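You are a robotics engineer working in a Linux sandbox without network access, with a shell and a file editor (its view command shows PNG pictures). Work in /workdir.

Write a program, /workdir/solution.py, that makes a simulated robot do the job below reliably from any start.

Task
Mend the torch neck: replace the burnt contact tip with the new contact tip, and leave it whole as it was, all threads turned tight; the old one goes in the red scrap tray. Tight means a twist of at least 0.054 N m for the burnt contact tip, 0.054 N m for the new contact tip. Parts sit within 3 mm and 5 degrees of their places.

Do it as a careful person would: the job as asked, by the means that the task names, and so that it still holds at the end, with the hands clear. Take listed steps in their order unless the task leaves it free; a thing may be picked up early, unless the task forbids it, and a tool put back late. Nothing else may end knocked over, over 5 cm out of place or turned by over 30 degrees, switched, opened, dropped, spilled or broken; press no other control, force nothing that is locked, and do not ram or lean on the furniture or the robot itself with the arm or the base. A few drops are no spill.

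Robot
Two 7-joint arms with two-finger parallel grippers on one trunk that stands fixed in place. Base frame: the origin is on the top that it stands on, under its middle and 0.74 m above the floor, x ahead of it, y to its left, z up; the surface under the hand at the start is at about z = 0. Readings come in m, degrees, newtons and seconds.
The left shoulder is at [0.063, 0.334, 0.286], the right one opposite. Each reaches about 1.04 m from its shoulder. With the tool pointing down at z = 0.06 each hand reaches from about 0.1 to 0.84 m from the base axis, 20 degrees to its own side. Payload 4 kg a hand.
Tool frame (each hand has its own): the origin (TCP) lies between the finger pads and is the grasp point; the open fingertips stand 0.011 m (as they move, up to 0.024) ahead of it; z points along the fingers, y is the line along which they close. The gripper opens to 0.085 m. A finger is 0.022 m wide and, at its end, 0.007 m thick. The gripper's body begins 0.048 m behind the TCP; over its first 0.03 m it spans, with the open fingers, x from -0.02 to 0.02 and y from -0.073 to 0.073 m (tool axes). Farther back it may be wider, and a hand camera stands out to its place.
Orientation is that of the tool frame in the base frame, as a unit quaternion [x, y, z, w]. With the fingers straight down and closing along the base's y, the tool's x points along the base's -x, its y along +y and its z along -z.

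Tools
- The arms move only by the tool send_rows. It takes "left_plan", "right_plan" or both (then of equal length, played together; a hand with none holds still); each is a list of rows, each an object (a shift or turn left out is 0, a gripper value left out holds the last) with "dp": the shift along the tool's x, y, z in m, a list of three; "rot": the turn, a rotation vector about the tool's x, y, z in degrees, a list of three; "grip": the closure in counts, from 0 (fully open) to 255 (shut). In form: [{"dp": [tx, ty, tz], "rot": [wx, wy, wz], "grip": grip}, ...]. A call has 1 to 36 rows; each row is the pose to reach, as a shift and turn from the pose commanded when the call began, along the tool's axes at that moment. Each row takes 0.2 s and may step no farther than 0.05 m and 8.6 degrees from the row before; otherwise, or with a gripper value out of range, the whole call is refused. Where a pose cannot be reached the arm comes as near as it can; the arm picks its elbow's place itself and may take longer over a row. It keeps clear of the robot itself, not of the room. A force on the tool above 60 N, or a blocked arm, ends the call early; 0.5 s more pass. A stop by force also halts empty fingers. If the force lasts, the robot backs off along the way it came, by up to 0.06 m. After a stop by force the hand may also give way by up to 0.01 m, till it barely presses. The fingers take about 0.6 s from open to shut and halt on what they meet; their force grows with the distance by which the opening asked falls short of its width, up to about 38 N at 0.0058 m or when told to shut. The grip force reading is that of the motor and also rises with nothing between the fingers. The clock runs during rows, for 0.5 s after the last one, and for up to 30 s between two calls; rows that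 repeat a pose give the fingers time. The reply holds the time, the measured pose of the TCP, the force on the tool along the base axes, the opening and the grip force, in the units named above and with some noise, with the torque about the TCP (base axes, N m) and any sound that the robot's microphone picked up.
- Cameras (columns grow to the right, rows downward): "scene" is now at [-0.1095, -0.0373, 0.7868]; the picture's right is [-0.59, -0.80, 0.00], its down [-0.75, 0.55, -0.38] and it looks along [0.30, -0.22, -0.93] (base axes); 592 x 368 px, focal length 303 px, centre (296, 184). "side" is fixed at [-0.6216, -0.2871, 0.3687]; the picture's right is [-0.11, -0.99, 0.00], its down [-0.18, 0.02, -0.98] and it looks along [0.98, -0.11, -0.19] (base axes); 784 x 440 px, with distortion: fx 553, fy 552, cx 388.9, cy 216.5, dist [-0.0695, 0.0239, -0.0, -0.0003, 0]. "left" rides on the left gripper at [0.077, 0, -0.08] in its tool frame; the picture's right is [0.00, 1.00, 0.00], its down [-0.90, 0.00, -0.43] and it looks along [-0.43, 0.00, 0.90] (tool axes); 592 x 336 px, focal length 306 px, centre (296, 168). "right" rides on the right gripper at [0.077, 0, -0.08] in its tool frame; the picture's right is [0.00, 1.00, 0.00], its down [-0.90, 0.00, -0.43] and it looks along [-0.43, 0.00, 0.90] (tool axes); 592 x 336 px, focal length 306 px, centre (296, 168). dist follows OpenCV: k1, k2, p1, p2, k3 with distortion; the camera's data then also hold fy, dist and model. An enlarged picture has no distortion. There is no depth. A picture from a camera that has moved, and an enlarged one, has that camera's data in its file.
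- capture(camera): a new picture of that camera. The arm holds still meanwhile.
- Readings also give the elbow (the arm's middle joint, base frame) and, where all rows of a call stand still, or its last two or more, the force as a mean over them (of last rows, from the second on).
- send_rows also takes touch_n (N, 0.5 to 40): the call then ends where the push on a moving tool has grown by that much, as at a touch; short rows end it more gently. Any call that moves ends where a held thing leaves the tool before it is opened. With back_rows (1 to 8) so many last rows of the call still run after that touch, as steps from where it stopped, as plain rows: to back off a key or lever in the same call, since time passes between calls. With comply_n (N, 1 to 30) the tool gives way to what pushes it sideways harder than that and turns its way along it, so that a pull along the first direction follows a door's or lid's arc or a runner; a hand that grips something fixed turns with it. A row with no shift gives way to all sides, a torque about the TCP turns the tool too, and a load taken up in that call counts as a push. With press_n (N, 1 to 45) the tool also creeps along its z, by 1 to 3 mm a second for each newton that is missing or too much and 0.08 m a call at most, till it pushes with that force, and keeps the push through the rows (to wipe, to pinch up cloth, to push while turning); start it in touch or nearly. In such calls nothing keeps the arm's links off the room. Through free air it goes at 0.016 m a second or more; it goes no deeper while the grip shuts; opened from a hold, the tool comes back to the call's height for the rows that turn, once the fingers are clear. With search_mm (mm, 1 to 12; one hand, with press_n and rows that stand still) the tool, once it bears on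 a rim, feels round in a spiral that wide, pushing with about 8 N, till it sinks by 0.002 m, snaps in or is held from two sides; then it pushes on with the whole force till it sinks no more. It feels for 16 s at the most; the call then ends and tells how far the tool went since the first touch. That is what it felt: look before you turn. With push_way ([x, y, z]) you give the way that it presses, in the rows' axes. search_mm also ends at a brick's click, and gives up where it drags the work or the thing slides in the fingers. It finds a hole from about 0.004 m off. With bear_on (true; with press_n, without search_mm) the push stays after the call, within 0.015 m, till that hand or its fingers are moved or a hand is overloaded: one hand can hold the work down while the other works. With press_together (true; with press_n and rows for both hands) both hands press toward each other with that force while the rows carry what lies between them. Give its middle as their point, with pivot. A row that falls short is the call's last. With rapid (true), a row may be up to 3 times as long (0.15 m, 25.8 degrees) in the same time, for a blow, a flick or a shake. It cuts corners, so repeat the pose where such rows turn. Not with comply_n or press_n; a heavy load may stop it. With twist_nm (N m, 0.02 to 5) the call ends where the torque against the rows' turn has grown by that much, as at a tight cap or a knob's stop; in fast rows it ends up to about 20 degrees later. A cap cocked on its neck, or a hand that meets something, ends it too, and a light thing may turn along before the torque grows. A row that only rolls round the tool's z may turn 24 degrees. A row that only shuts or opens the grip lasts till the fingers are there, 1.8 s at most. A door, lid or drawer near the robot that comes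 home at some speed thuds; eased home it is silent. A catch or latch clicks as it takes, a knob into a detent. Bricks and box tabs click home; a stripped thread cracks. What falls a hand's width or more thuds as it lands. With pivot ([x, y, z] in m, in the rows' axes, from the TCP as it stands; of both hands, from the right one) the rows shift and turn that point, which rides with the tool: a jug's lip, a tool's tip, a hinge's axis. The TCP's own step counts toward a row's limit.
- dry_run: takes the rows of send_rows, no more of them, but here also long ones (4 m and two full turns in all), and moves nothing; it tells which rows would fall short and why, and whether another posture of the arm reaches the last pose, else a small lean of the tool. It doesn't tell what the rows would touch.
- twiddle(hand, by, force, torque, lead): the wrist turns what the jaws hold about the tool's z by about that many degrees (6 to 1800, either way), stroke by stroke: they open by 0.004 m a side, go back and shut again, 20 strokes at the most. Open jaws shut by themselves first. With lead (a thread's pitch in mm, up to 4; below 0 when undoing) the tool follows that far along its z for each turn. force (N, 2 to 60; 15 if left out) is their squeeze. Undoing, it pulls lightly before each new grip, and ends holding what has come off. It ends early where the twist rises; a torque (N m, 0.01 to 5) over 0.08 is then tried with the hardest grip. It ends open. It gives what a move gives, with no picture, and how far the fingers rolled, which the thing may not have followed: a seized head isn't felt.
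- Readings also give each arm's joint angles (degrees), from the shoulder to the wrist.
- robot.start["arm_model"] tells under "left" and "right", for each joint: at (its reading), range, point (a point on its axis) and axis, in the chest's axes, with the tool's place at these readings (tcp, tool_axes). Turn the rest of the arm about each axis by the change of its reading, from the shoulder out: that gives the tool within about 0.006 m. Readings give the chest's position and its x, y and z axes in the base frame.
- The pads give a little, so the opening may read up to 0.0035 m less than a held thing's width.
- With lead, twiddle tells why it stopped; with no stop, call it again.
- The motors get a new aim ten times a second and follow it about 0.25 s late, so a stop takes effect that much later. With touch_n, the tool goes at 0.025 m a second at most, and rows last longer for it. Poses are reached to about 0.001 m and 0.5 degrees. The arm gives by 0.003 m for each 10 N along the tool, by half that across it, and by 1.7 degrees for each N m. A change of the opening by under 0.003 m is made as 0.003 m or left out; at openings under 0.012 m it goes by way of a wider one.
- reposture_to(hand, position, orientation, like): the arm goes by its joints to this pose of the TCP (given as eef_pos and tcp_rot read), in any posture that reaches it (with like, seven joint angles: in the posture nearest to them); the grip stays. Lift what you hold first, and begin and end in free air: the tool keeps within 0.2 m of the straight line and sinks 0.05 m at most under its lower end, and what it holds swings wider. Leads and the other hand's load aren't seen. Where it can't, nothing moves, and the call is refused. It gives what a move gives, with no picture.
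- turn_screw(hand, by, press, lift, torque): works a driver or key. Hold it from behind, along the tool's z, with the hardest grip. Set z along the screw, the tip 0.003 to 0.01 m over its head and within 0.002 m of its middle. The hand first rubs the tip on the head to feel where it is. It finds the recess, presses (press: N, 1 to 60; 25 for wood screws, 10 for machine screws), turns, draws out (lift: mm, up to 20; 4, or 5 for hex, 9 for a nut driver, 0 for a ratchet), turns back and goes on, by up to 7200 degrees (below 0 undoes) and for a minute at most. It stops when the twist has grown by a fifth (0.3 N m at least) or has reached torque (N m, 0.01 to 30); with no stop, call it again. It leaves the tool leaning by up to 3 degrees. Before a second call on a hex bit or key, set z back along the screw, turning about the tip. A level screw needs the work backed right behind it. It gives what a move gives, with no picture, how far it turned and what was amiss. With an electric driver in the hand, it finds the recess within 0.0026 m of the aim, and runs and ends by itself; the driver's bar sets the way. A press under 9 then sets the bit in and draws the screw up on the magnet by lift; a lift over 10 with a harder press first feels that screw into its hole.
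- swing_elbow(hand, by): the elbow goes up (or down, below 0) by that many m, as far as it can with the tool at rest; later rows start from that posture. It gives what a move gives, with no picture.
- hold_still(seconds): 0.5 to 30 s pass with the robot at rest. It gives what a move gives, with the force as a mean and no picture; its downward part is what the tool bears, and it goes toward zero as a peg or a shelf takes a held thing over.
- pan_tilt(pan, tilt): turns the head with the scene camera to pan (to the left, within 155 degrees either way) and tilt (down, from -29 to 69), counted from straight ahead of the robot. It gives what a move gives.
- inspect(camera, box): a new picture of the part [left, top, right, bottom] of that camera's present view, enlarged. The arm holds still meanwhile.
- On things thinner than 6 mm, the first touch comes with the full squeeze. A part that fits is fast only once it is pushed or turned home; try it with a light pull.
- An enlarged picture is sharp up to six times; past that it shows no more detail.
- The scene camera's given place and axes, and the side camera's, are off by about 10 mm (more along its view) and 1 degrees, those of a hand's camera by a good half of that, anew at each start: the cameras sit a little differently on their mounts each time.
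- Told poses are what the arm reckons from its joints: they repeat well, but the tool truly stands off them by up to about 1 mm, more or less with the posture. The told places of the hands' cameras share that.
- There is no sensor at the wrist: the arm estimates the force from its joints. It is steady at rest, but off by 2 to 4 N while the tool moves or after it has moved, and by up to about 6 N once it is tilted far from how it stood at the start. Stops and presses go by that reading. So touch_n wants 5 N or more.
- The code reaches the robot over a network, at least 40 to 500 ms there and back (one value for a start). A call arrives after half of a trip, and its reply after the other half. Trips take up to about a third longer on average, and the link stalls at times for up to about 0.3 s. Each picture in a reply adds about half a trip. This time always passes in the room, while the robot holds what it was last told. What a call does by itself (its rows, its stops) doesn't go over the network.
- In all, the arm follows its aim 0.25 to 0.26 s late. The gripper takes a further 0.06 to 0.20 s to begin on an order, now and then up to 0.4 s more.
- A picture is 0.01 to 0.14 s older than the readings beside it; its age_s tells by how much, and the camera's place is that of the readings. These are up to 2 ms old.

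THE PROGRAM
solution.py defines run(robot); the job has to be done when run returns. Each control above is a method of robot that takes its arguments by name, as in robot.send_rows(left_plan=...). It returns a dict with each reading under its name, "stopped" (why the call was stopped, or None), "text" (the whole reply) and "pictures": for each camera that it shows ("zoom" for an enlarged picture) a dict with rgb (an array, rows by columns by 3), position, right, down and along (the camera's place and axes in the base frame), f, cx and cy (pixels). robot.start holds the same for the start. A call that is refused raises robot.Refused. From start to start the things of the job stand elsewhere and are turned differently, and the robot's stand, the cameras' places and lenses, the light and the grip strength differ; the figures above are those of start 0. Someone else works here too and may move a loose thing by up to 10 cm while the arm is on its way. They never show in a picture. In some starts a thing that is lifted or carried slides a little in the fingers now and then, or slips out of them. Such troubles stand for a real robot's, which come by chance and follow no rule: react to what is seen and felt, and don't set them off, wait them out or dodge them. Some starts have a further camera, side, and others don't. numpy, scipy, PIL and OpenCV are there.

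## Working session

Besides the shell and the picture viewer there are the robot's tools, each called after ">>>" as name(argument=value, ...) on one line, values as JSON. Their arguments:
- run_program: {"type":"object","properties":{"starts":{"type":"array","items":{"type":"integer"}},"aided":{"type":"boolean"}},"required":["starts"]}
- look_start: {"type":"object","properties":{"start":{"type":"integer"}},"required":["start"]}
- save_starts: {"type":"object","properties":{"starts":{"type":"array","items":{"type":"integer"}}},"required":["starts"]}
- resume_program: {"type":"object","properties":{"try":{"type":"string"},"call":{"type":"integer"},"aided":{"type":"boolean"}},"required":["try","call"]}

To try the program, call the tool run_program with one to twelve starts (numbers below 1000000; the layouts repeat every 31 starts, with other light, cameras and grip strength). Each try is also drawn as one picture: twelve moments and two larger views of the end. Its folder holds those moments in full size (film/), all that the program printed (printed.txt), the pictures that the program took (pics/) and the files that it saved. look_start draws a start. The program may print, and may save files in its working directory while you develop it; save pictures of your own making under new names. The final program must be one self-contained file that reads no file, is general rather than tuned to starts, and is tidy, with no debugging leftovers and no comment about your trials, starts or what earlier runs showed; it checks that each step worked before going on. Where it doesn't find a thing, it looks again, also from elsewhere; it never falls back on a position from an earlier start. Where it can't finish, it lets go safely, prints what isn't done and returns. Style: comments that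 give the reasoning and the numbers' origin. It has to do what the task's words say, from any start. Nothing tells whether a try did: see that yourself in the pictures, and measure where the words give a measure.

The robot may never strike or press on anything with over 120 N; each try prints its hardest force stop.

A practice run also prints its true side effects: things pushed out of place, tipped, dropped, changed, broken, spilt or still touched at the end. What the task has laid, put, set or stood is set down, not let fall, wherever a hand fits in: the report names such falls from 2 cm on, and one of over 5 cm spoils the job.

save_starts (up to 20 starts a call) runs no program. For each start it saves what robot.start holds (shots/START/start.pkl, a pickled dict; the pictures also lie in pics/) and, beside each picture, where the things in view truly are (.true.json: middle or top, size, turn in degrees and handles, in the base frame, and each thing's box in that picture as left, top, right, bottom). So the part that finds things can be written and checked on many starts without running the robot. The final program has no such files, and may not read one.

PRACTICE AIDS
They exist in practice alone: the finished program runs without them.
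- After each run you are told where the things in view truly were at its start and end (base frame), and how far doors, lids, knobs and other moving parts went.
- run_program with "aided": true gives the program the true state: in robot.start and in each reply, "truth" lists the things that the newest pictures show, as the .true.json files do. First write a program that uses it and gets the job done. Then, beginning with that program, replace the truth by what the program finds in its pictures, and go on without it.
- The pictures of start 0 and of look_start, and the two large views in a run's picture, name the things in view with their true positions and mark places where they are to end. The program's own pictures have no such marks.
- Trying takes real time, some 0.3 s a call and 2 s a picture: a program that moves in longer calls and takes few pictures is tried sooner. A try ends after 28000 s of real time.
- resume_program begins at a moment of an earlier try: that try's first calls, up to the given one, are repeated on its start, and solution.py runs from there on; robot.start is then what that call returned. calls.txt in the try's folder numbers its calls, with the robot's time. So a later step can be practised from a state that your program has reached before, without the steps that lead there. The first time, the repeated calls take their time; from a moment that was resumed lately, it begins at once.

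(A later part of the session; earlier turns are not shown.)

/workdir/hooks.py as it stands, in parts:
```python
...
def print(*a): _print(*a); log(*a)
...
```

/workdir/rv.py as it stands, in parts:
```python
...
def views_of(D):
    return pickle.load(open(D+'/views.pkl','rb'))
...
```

```bash
cd /workdir && cat hooks.py mk.sh rv.py dev.py t34.py x2.py x3.py x3a.py x3b.py; cat t25.py
```

```text
# ======================= dev hooks
import time as _time, traceback as _tb, pickle as _pk
np.set_printoptions(precision=4, suppress=True, linewidth=220)
_log = open('log.txt', 'w'); _print = print
def log(*a): _print(*a, file=_log, flush=True)
def print(*a): _print(*a); log(*a)
def to_course(tcp, tool):
    hinge = np.cross(-UP, tool[:, 2])
    lean = hinge / (np.linalg.norm(hinge) + 1e-12) * np.arccos(np.clip(-tool[2, 2], -1, 1))
    return np.array([*tcp, *lean[:2], np.radians(bearing(Rotation.from_rotvec(-lean).apply(tool[:, 0])))])
class _Spy:
    def __init__(s, robot):
        s.robot, s.start, s.Refused, s.truth, s.n, s.t = robot, robot.start, robot.Refused, {}, 0, 0; s.refused = 0
        s.truth.update({t['name']: t for t in robot.start.get('truth', [])})
    def __getattr__(s, name):
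        def call(**kw):
            try: r = getattr(s.robot, name)(**kw)
            except s.Refused as e: log('  REFUSED', name, str(e)[:100], np.round(kw.get('position', 0), 3), np.round(kw.get('like', 0))); s.refused += 1; raise
            s.n += 1; s.t = r.get('time_s', s.t)
            s.truth.update({t['name']: t for t in r.get('truth', [])})
            extra = [l.replace("(left hand): the force on the tool changed by as much as was asked; the commanded pose now lies on the row's line, as far along as the tool got", 'TOUCH')
                     for l in r['text'].split('\n') if not l.startswith(('left_', 'right_', 'chest', 'head', 'time_s', 'left joints allow', 'right joints allow'))]
            opts = {k: v for k, v in kw.items() if not k.endswith('_plan') and k not in ('hand', 'lead', 'push_way')}
            if name in ('send_rows', 'twiddle', 'swing_elbow', 'reposture_to'):
                R = Rotation.from_quat(r['left_tcp_rot']).as_matrix(); c = to_course(np.array(r['left_eef_pos']), R)
                log(f"  [{s.n}] {s.t:.0f}s {name[:5]}", len(kw.get('left_plan', [])), opts if opts and name != 'reposture_to' else '', c[:3], np.degrees(c[3:]).round(1), 'w', r['left_gripper_width'], 'F', r['left_ft_force'], 'q', np.round(r['left_joint angles']).astype(int), *extra)
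                odd = [e for e in extra if not any(k in e for k in ('TOUCH', 'fingers rolled', 'strokes', 'heard: pop', 'heard: snap', 'come off', 'rose to'))]
                if odd: print(f'![{s.n}]', *[o[:140] for o in odd])
            elif name == 'dry_run':
                if 'every row' not in r['text']: log(f"  [{s.n}] dry", re.sub(r'row [\d, ]+', '', ' '.join(extra))[:260])
            elif name in ('capture', 'inspect'): log(f"  [{s.n}] {name}", kw['camera'])
            elif extra: log(f'  [{s.n}] {name}', *extra)
            return r
        return call
_TRUE = {'new contact tip': 'new contact tip', 'burnt contact tip': 'burnt contact tip', 'nozzle': 'torch nozzle'}
def _wrap(cls, name):
    f = getattr(cls, name)
    def g(self, *a, **k):
        t0 = _time.process_time()
        if name != 'go': log('>', name, *[x.name for x in a if isinstance(x, Part)])
        try: r = f(self, *a, **k)
        except ValueError: log(_tb.format_exc()); raise
        if name == 'turn_tip': _notes.append(f'turn {r[1]:.0f}')
        if name == 'rise_on_neck': _notes.append(f'rise {a[0].name[:3]} {r if r is None else round(r * 1e3, 1)}')
        if name == 'neck_offset': _notes.append(f'neck {(r * 1e3).round(1)}')
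        if name == 'lay_out': _notes.append('laid')
        if name == 'calibrate': log('   bench', *[(k, getattr(self.bench, k)) for k in ('clamp', 'leaflet', 'holder', 'tray')], len(self.bench.spots))
        if name == 'calibrate' and _spy.truth:
            T, b = _spy.truth, self.bench
            if 'leaflet' in T:
                L = T['leaflet']; true = np.array([*(np.array(L['centre']) - .0965 * level(L['yaw'] + 90))[:2], L['yaw']])
                _notes.append('leaf None' if b.leaflet is None else f'leaf {((b.leaflet - true)[:2] * 1e3).round()} {(b.leaflet[2] - true[2] + 180) % 360 - 180:.1f}')
            if 'scrap' in T: _notes.append('tray None' if b.tray is None else f"tray {((b.tray[:2] - T['scrap']['top'][:2]) * 1e3).round()}")
            _notes.append('holder None' if b.holder is None else f'holder {((b.holder[:2] - place(np.array([.16, .02, 0]), [*T["torch nozzle"]["centre"][:2], T["torch nozzle"]["yaw"]])[:2]) * 1e3).round()}')
        if _time.process_time() - t0 > 1.5 and name in ('go', 'look_at', 'nozzle_spots', 'pick_up') or r is False or name in ('rise_on_neck', 'neck_offset', 'is_bare'):
            log('<', name, round(_time.process_time() - t0, 1), r if isinstance(r, (bool, float, np.bool_, np.ndarray)) else '')
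        return r
    setattr(cls, name, g)
_notes = []
for _c in (Job, Scout):
    for _n in [n for n in vars(_c) if callable(getattr(_c, n)) and n not in ('__init__', 'arm_solids', 'scene_view', 'candidates', 'look_round', 'close_up', 'find', 'neck_holds', 'attempt', 'do', 'resting_poses')]: _wrap(_c, _n)
_wrap(Hand, 'go'); _wrap(Hand, 'look_at')
_fit_part = fit_part
def fit_part(views, part, pose, shift, lean, *a):
    r = _fit_part(views, part, pose, shift, lean, *a)
    if lean != 10:
        T = _spy.truth.get(_TRUE.get(part.name), {})
        log('   fit', part.name[:6], len(views), r[0][0], 'tilt', round(angle_between(r[0][1], UP), 1), 'to', round(bearing(r[0][1])), 'sup', round(r[1], 2), 'moved', ((r[0][0] - pose[0]) * 1e3).round(1), 'TRUE', T.get('centre'), T.get('tilt'))
    return r
_calibrate = fit_camera_and_clamp
def fit_camera_and_clamp(*a):
    r = _calibrate(*a); log('   cal', r[0][:3] * 1e3, np.degrees(r[0][3:]), r[1], r[2]); return r
_views = []
_view = Hand.view
def _v(self, picture, calibrated):
    v = _view(self, picture, calibrated)
    _views.append(dict(n=_spy.n, picture={k: (cv2.imencode('.png', x)[1] if k == 'rgb' else x) for k, x in picture.items()}, tcp=self.tcp, width=self.width, error=self.camera_error, tint=self.tint, truth=dict(_spy.truth)))
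    return v
Hand.view = _v
_run = run
def run(robot):
    global _spy
    _spy = _Spy(robot)
    try: _run(_spy)
    except Exception: print(_tb.format_exc()[-700:])
    _pk.dump(_views, open('views.pkl', 'wb'))
    print('END', _spy.t, 's', _spy.n, 'calls', _spy.refused, 'refused; cpu', round(_time.process_time()), '|', *_notes)
cat src/*.py > final.py; if [ "$1" = final ]; then cp final.py solution.py; else cat final.py hooks.py $1 > solution.py; fi; python3 -c "import solution"
from dev import *
def views_of(D):
    return pickle.load(open(D+'/views.pkl','rb'))
def mkview(e):
    p=dict(e['picture']); p['rgb']=cv2.imdecode(p['rgb'],1)
    v=View(p,e['tint']); tool=v.axes@CAMERA_AXES.T; v.position=e['tcp']+tool@CAMERA_PLACE
    v.screens=[s.moved(e['tcp'],tool).grown(.0005) for s in finger_solids(e['width'])]
    return v.remounted(e['error'])
import glob,sys,pickle,time
for _f in sorted(glob.glob('/workdir/src/*.py')): exec(compile(open(_f).read(),_f,'exec'))
from ds import *
from mont import mont
np.set_printoptions(precision=3,suppress=True,linewidth=200)
def draw(view,groups,crop=None,z=1):
    im=cv2.resize(np.uint8(view.rgb),None,fx=z,fy=z,interpolation=cv2.INTER_CUBIC)
    for look,spots,*_ in outline_samples(view,groups):
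        for u,v in spots*z: cv2.circle(im,(int(u),int(v)),0 if z==1 else 1,(0,255,0),-1)
    if crop is not None:
        u,v=(view.project(np.array(crop[0]))*z).astype(int); h=crop[1]; im=np.pad(im,((h,h),(h,h),(0,0))); u=np.clip(u,0,im.shape[1]-2*h); v=np.clip(v,0,im.shape[0]-2*h); im=im[v:v+2*h,u:u+2*h]
    return im
def wire(im,view,solids,col=(0,255,0)):
    for s in solids:
        P=s.centre+box(-1,1,-1,1,-1,1)*s.half@s.axes.T; uv=view.project(P)
        if np.abs(uv).max()>1e4: continue
        for i in range(8):
            for b in (1,2,4):
                if not i&b: cv2.line(im,tuple(np.int32((uv[i]-.5)*16)),tuple(np.int32((uv[i|b]-.5)*16)),col,1,cv2.LINE_AA,4)
    return im
from rv import *
# crops round the true burnt tip in overviews/close-ups, with the 'burnt' map
def crops(D,name,lo,hi,most=5,look='burnt'):
    out=[]
    for e in views_of(D):
        T=e['truth'].get(name)
        if T is None or not lo<=e['n']<=hi: continue
        v=mkview(e); c=np.array(T['centre'])
        if not v.shows(c[None])[0] or (c-v.position)@v.axes[:,2]<0: continue
        u,w=v.project(c); h=int(.05*v.scale(c)); im=np.pad(np.uint8(v.rgb),((h,h),(h,h),(0,0)))[int(w):int(w)+2*h,int(u):int(u)+2*h]
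        m=np.pad(np.uint8(255*np.clip(v.map(look),0,1)),h)[int(w):int(w)+2*h,int(u):int(u)+2*h]
        a=cv2.resize(im,(200,200),interpolation=cv2.INTER_CUBIC); b=cv2.cvtColor(cv2.resize(m,(200,200)),cv2.COLOR_GRAY2RGB)
        cv2.putText(a,str(e['n']),(2,12),0,.45,(0,255,0)); out.append(np.vstack([a,b]))
    out=out[:most]; return np.hstack(out+[np.zeros((400,200,3),np.uint8)]*(most-len(out)))
if __name__=='__main__':
    rows=[crops('runs/042_start122','burnt contact tip',125,300,6),crops('runs/042_start118','burnt contact tip',84,300,6),crops('runs/030_start80','burnt contact tip',75,300,6)]
    cv2.imwrite('o.png',np.vstack(rows)[...,::-1])

# ---- dev only: let things fall at random moments
_swing = Hand.swing; _plan = {}
def swing(self, joints, tcp, tool):
    if not _plan:
        rng = _plan['rng'] = np.random.default_rng(int(abs(sum(self.robot.start['pictures']['scene']['position'])) * 1e7))
        _plan.update({NOZZLE: int(rng.choice([0, 1, 2, 3, 4, 5])), OLD_TIP: int(rng.choice([0, 0, 1, 2, 9])), NEW_TIP: int(rng.choice([0, 1, 2, 3, 4, 5]))})
    if self.part:
        _plan[self.part] -= 1
        if _plan[self.part] == -1:
            share = _plan['rng'].uniform(0.1, 0.9); q = self.joints + share * (joints - self.joints); p, R, _, _ = self.chain.forward(q)
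            _swing(self, q, p[0], R[0]); where = self.part_pose()[0]; print('DROP', self.part.name, where.round(3))
            self.robot.send_rows(left_plan=[{'grip': int(255 * (1 - (self.width + .008) / .085))}]); self.moved(self.robot.send_rows(left_plan=[{'grip': 255}]))
    return _swing(self, joints, tcp, tool)
Hand.swing = swing

# ---- dev only: practise recovery by dropping one part again and again
def drill(job, part, count, rng):
    bench, hand, scout = job.bench, job.hand, job.scout
    for k in range(count):
        lifted = hand.tcp
        for _ in range(30):
            top = TIP_SEAT + .042 + .016 + .039 if part is NOZZLE else .15
            r = abs(rng.normal(0, .05)); p = bench.clamp * [1, 1, 0] + r * level(rng.uniform(0, 360)) + UP * rng.uniform(top - min(r, .06), top)
            if np.linalg.norm(bench.surface[:, :2] - p[:2], axis=1).min() > .01: continue
            axes = frame(UP, level(rng.uniform(0, 360))) if hand.hold.slant < 66 else hand.tool @ hand.hold.tool.T
            if hand.go(*hand.hold.at(p, axes)): break
        else: print('no place'); return True
        job.robot.send_rows(left_plan=[{'grip': int(255 * (1 - (hand.width + .008) / .085))}])
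        t0, n0 = _spy.t, _spy.n
        try: hand.moved(job.robot.send_rows(left_plan=[{'grip': 255}])); hand.rest()
        except Setback: pass
        if hand.part: print('still held'); continue
        log('DROP', part.name, p.round(3)); _spy.truth.pop(_TRUE[part.name], None)
        def again():
            if bench.over_neck(job.find(part)): job.take_upright(part); hand.slide(hand.tcp + .09 * UP)
            else: job.pick_up(part)
            T = _spy.truth.get(_TRUE[part.name], {}); again.seen = T
        job.back_off()
        _take = job.take
        seen = []
        def take(*a): seen.append(_spy.truth.get(_TRUE[part.name], {})); return _take(*a)
        job.take = take
        ok = job.attempt(again, 3); job.take = _take
        T = seen[0] if seen else _spy.truth.get(_TRUE[part.name], {})
        print('DRILL', part.name[:3], 'ok ' if ok else 'FAIL', 'at', n0, f'{_spy.t - t0:.0f}s', T.get('centre'), T.get('tilt'), f'slant {hand.hold.slant:.0f}')
        if not ok: return False
    return True
def do(self):
    rng = np.random.default_rng(int(abs(sum(self.robot.start['pictures']['scene']['position'])) * 1e7))
    for s in (self.scout.survey, self.scout.calibrate, self.get_ready): self.attempt(s)
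    hand = self.hand
    if DRILL == 'nozzle':
        self.take_upright(NOZZLE); hand.slide(hand.tcp + 0.012 * UP, step=0.004); hand.slide(hand.tcp + .092 * UP)
        drill(self, NOZZLE, 8, rng)
    else:
        self.attempt(self.take_off_nozzle); self.unscrew(OLD_TIP)
        drill(self, OLD_TIP, 8, rng)
Job.do = do
DRILL='tip'
DRILL='nozzle'
from rv import *
import glob
ims=[]
for D in sorted(glob.glob('runs/02[89]_*')):
    V=views_of(D); k=0
    for e in V:
        t=e['truth'].get('torch nozzle')
        if not t or t['centre'][2]>.05: continue
        T=np.array(t['centre']); v=mkview(e)
        if t['tilt']>45: T=np.array([.106,-.225,.015])
        if not v.shows(T+ring(.02,.0)).any(): continue
        if v.f>400 and t['tilt']<45: continue
        pts=[p for look in NOZZLE.marks for p in v.blobs(look,.015,1.2e-4,2.5*.03*.078) if np.linalg.norm(v.project(p)-v.project(T))<.06*v.scale(T)]
        out=[]
        for p in pts:
            t0=time.time(); pose,sup=recognise(v,NOZZLE,p,0); out.append(f'{((pose[0]-T)*1e3).round(1)} tilt {angle_between(pose[1],UP):.0f} to {bearing(pose[1]):.0f} sup {sup:.2f} {time.time()-t0:.1f}s')
        print(D[-2:],e['n'],t['tilt'],round(v.f),round(np.linalg.norm(v.position-T),2),round(v.shows(T+ring(.04,0)).mean(),1),*out,sep=' | ')
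```

```bash
cd /workdir && ls runs | tail -30 && cat runs/042_start122/printed.txt && grep -h "bench" runs/042_start122/log.txt && python3 -c "
from rv import *
V=views_of('runs/042_start122')
for e in V: 
    T=e['truth'].get('burnt contact tip'); print(e['n'],round(e['picture']['f']),e['width'],T and {k:T[k] for k in T if k not in ('name','box')})
" | head -40
```

```text
030_start80
030_start81
031_start104
031_start105
031_start106
031_start108
031_start109
031_start110
031_start111
031_start112
031_start113
031_start114
031_start116
031_start117
032_start116
033_start116
034_start116
035_start116
036_start116
037_start116
038_start111
039_start105
040_start105
041_start116
042_start118
042_start119
042_start120
042_start121
042_start122
042_start123
![91] heard: thud
DRILL bur ok  at 91 36s [0.127, -0.117, 0.008] 98 slant 95
![120] heard: thud
Setback: found no room to grip the burnt contact tip
Setback: found no room to grip the burnt contact tip
Setback: found no room to grip the burnt contact tip
DRILL bur FAIL at 120 180s [-0.033, -0.192, 0.008] 98 slant 95
END 486.9 s 218 calls 0 refused; cpu 33 | leaf [-2.  2.] -0.6 tray [ 6. -4.] holder [-1.  1.] turn 1200
   bench ('clamp', array([  0.0251,  -0.1801, 134.9436])) ('leaflet', array([  0.2344,  -0.2114, 312.375 ])) ('holder', array([ 0.1516, -0.2782, 42.5   ])) ('tray', array([  0.2831,  -0.4019, 125.625 ])) 2270
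14 306 0.0853 {'centre': [0.025, -0.18, 0.119], 'size': [0.019, 0.019, 0.042], 'yaw': -45.0, 'tilt': 0, 'foot_top_z': [0.098, 0.14]}
16 577 0.0853 {'centre': [0.025, -0.18, 0.119], 'size': [0.019, 0.019, 0.042], 'yaw': -45.0, 'tilt': 0, 'foot_top_z': [0.098, 0.14]}
19 306 0.0853 {'centre': [0.025, -0.18, 0.119], 'size': [0.019, 0.019, 0.042], 'yaw': -45.0, 'tilt': 0, 'foot_top_z': [0.098, 0.14]}
21 427 0.0853 {'centre': [0.025, -0.18, 0.119], 'size': [0.019, 0.019, 0.042], 'yaw': -45.0, 'tilt': 0, 'foot_top_z': [0.098, 0.14]}
26 306 0.0853 {'centre': [0.025, -0.18, 0.119], 'size': [0.019, 0.019, 0.042], 'yaw': -45.0, 'tilt': 0, 'foot_top_z': [0.098, 0.14]}
28 556 0.0853 {'centre': [0.025, -0.18, 0.119], 'size': [0.019, 0.019, 0.042], 'yaw': -45.0, 'tilt': 0, 'foot_top_z': [0.098, 0.14]}
33 306 0.0853 {'centre': [0.025, -0.18, 0.119], 'size': [0.019, 0.019, 0.042], 'yaw': -45.0, 'tilt': 0, 'foot_top_z': [0.098, 0.14]}
35 1139 0.0853 {'centre': [0.025, -0.18, 0.119], 'size': [0.019, 0.019, 0.042], 'yaw': -45.0, 'tilt': 0, 'foot_top_z': [0.098, 0.14]}
42 500 0.0445 {'centre': [0.025, -0.18, 0.119], 'size': [0.019, 0.019, 0.042], 'yaw': -45.0, 'tilt': 0, 'foot_top_z': [0.098, 0.14]}
53 306 0.0289 {'centre': [0.025, -0.18, 0.119], 'size': [0.019, 0.019, 0.042], 'yaw': -45.0, 'tilt': 0, 'foot_top_z': [0.098, 0.14]}
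60 492 0.0445 {'centre': [0.025, -0.18, 0.119], 'size': [0.019, 0.019, 0.042], 'yaw': -45.0, 'tilt': 0, 'foot_top_z': [0.098, 0.14]}
100 306 0.0258 {'centre': [0.127, -0.117, 0.008], 'size': [0.019, 0.019, 0.042], 'yaw': -16.0, 'tilt': 98, 'foot_top_z': [-0.006, 0.022]}
103 306 0.0258 {'centre': [0.127, -0.117, 0.008], 'size': [0.019, 0.019, 0.042], 'yaw': -16.0, 'tilt': 98, 'foot_top_z': [-0.006, 0.022]}
105 1125 0.0258 {'centre': [0.127, -0.117, 0.008], 'size': [0.019, 0.019, 0.042], 'yaw': -16.0, 'tilt': 98, 'foot_top_z': [-0.006, 0.022]}
108 1028 0.0258 {'centre': [0.127, -0.117, 0.008], 'size': [0.019, 0.019, 0.042], 'yaw': -16.0, 'tilt': 98, 'foot_top_z': [-0.006, 0.022]}
112 864 0.0258 {'centre': [0.127, -0.117, 0.008], 'size': [0.019, 0.019, 0.042], 'yaw': -16.0, 'tilt': 98, 'foot_top_z': [-0.006, 0.022]}
129 306 0.0258 {'centre': [-0.033, -0.192, 0.008], 'size': [0.019, 0.019, 0.042], 'yaw': 44.0, 'tilt': 98, 'foot_top_z': [-0.005, 0.021]}
135 306 0.0258 {'centre': [-0.033, -0.192, 0.008], 'size': [0.019, 0.019, 0.042], 'yaw': 44.0, 'tilt': 98, 'foot_top_z': [-0.005, 0.021]}
140 306 0.0258 {'centre': [-0.033, -0.192, 0.008], 'size': [0.019, 0.019, 0.042], 'yaw': 44.0, 'tilt': 98, 'foot_top_z': [-0.005, 0.021]}
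142 1713 0.0258 {'centre': [-0.033, -0.192, 0.008], 'size': [0.019, 0.019, 0.042], 'yaw': 44.0, 'tilt': 98, 'foot_top_z': [-0.005, 0.021]}
147 306 0.0258 {'centre': [-0.033, -0.192, 0.008], 'size': [0.019, 0.019, 0.042], 'yaw': 44.0, 'tilt': 98, 'foot_top_z': [-0.005, 0.021]}
149 1332 0.0258 {'centre': [-0.033, -0.192, 0.008], 'size': [0.019, 0.019, 0.042], 'yaw': 44.0, 'tilt': 98, 'foot_top_z': [-0.005, 0.021]}
154 306 0.0258 {'centre': [-0.033, -0.192, 0.008], 'size': [0.019, 0.019, 0.042], 'yaw': 44.0, 'tilt': 98, 'foot_top_z': [-0.005, 0.021]}
159 306 0.0258 {'centre': [-0.033, -0.192, 0.008], 'size': [0.019, 0.019, 0.042], 'yaw': 44.0, 'tilt': 98, 'foot_top_z': [-0.005, 0.021]}
161 1830 0.0258 {'centre': [-0.033, -0.192, 0.008], 'size': [0.019, 0.019, 0.042], 'yaw': 44.0, 'tilt': 98, 'foot_top_z': [-0.005, 0.021]}
163 1830 0.0258 {'centre': [-0.033, -0.192, 0.008], 'size': [0.019, 0.019, 0.042], 'yaw': 44.0, 'tilt': 98, 'foot_top_z': [-0.005, 0.021]}
168 306 0.0258 {'centre': [-0.033, -0.192, 0.008], 'size': [0.019, 0.019, 0.042], 'yaw': 44.0, 'tilt': 98, 'foot_top_z': [-0.005, 0.021]}
173 306 0.0258 {'centre': [-0.033, -0.192, 0.008], 'size': [0.019, 0.019, 0.042], 'yaw': 44.0, 'tilt': 98, 'foot_top_z': [-0.005, 0.021]}
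175 1342 0.0258 {'centre': [-0.033, -0.192, 0.008], 'size': [0.019, 0.019, 0.042], 'yaw': 44.0, 'tilt': 98, 'foot_top_z': [-0.005, 0.021]}
178 306 0.0258 {'centre': [-0.033, -0.192, 0.008], 'size': [0.019, 0.019, 0.042], 'yaw': 44.0, 'tilt': 98, 'foot_top_z': [-0.005, 0.021]}
183 306 0.0258 {'centre': [-0.033, -0.192, 0.008], 'size': [0.019, 0.019, 0.042], 'yaw': 44.0, 'tilt': 98, 'foot_top_z': [-0.005, 0.021]}
188 306 0.0258 {'centre': [-0.033, -0.192, 0.008], 'size': [0.019, 0.019, 0.042], 'yaw': 44.0, 'tilt': 98, 'foot_top_z': [-0.005, 0.021]}
190 1132 0.0258 {'centre': [-0.033, -0.192, 0.008], 'size': [0.019, 0.019, 0.042], 'yaw': 44.0, 'tilt': 98, 'foot_top_z': [-0.005, 0.021]}
195 306 0.0258 {'centre': [-0.033, -0.192, 0.008], 'size': [0.019, 0.019, 0.042], 'yaw': 44.0, 'tilt': 98, 'foot_top_z': [-0.005, 0.021]}
197 1216 0.0258 {'centre': [-0.033, -0.192, 0.008], 'size': [0.019, 0.019, 0.042], 'yaw': 44.0, 'tilt': 98, 'foot_top_z': [-0.005, 0.021]}
200 306 0.0258 {'centre': [-0.033, -0.192, 0.008], 'size': [0.019, 0.019, 0.042], 'yaw': 44.0, 'tilt': 98, 'foot_top_z': [-0.005, 0.021]}
202 1632 0.0258 {'centre': [-0.033, -0.192, 0.008], 'size': [0.019, 0.019, 0.042], 'yaw': 44.0, 'tilt': 98, 'foot_top_z': [-0.005, 0.021]}
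204 1836 0.0258 {'centre': [-0.033, -0.192, 0.008], 'size': [0.019, 0.019, 0.042], 'yaw': 44.0, 'tilt': 98, 'foot_top_z': [-0.005, 0.021]}
209 306 0.0258 {'centre': [-0.033, -0.192, 0.008], 'size': [0.019, 0.019, 0.042], 'yaw': 44.0, 'tilt': 98, 'foot_top_z': [-0.005, 0.021]}
212 306 0.0258 {'centre': [-0.033, -0.192, 0.008], 'size': [0.019, 0.019, 0.042], 'yaw': 44.0, 'tilt': 98, 'foot_top_z': [-0.005, 0.021]}
```

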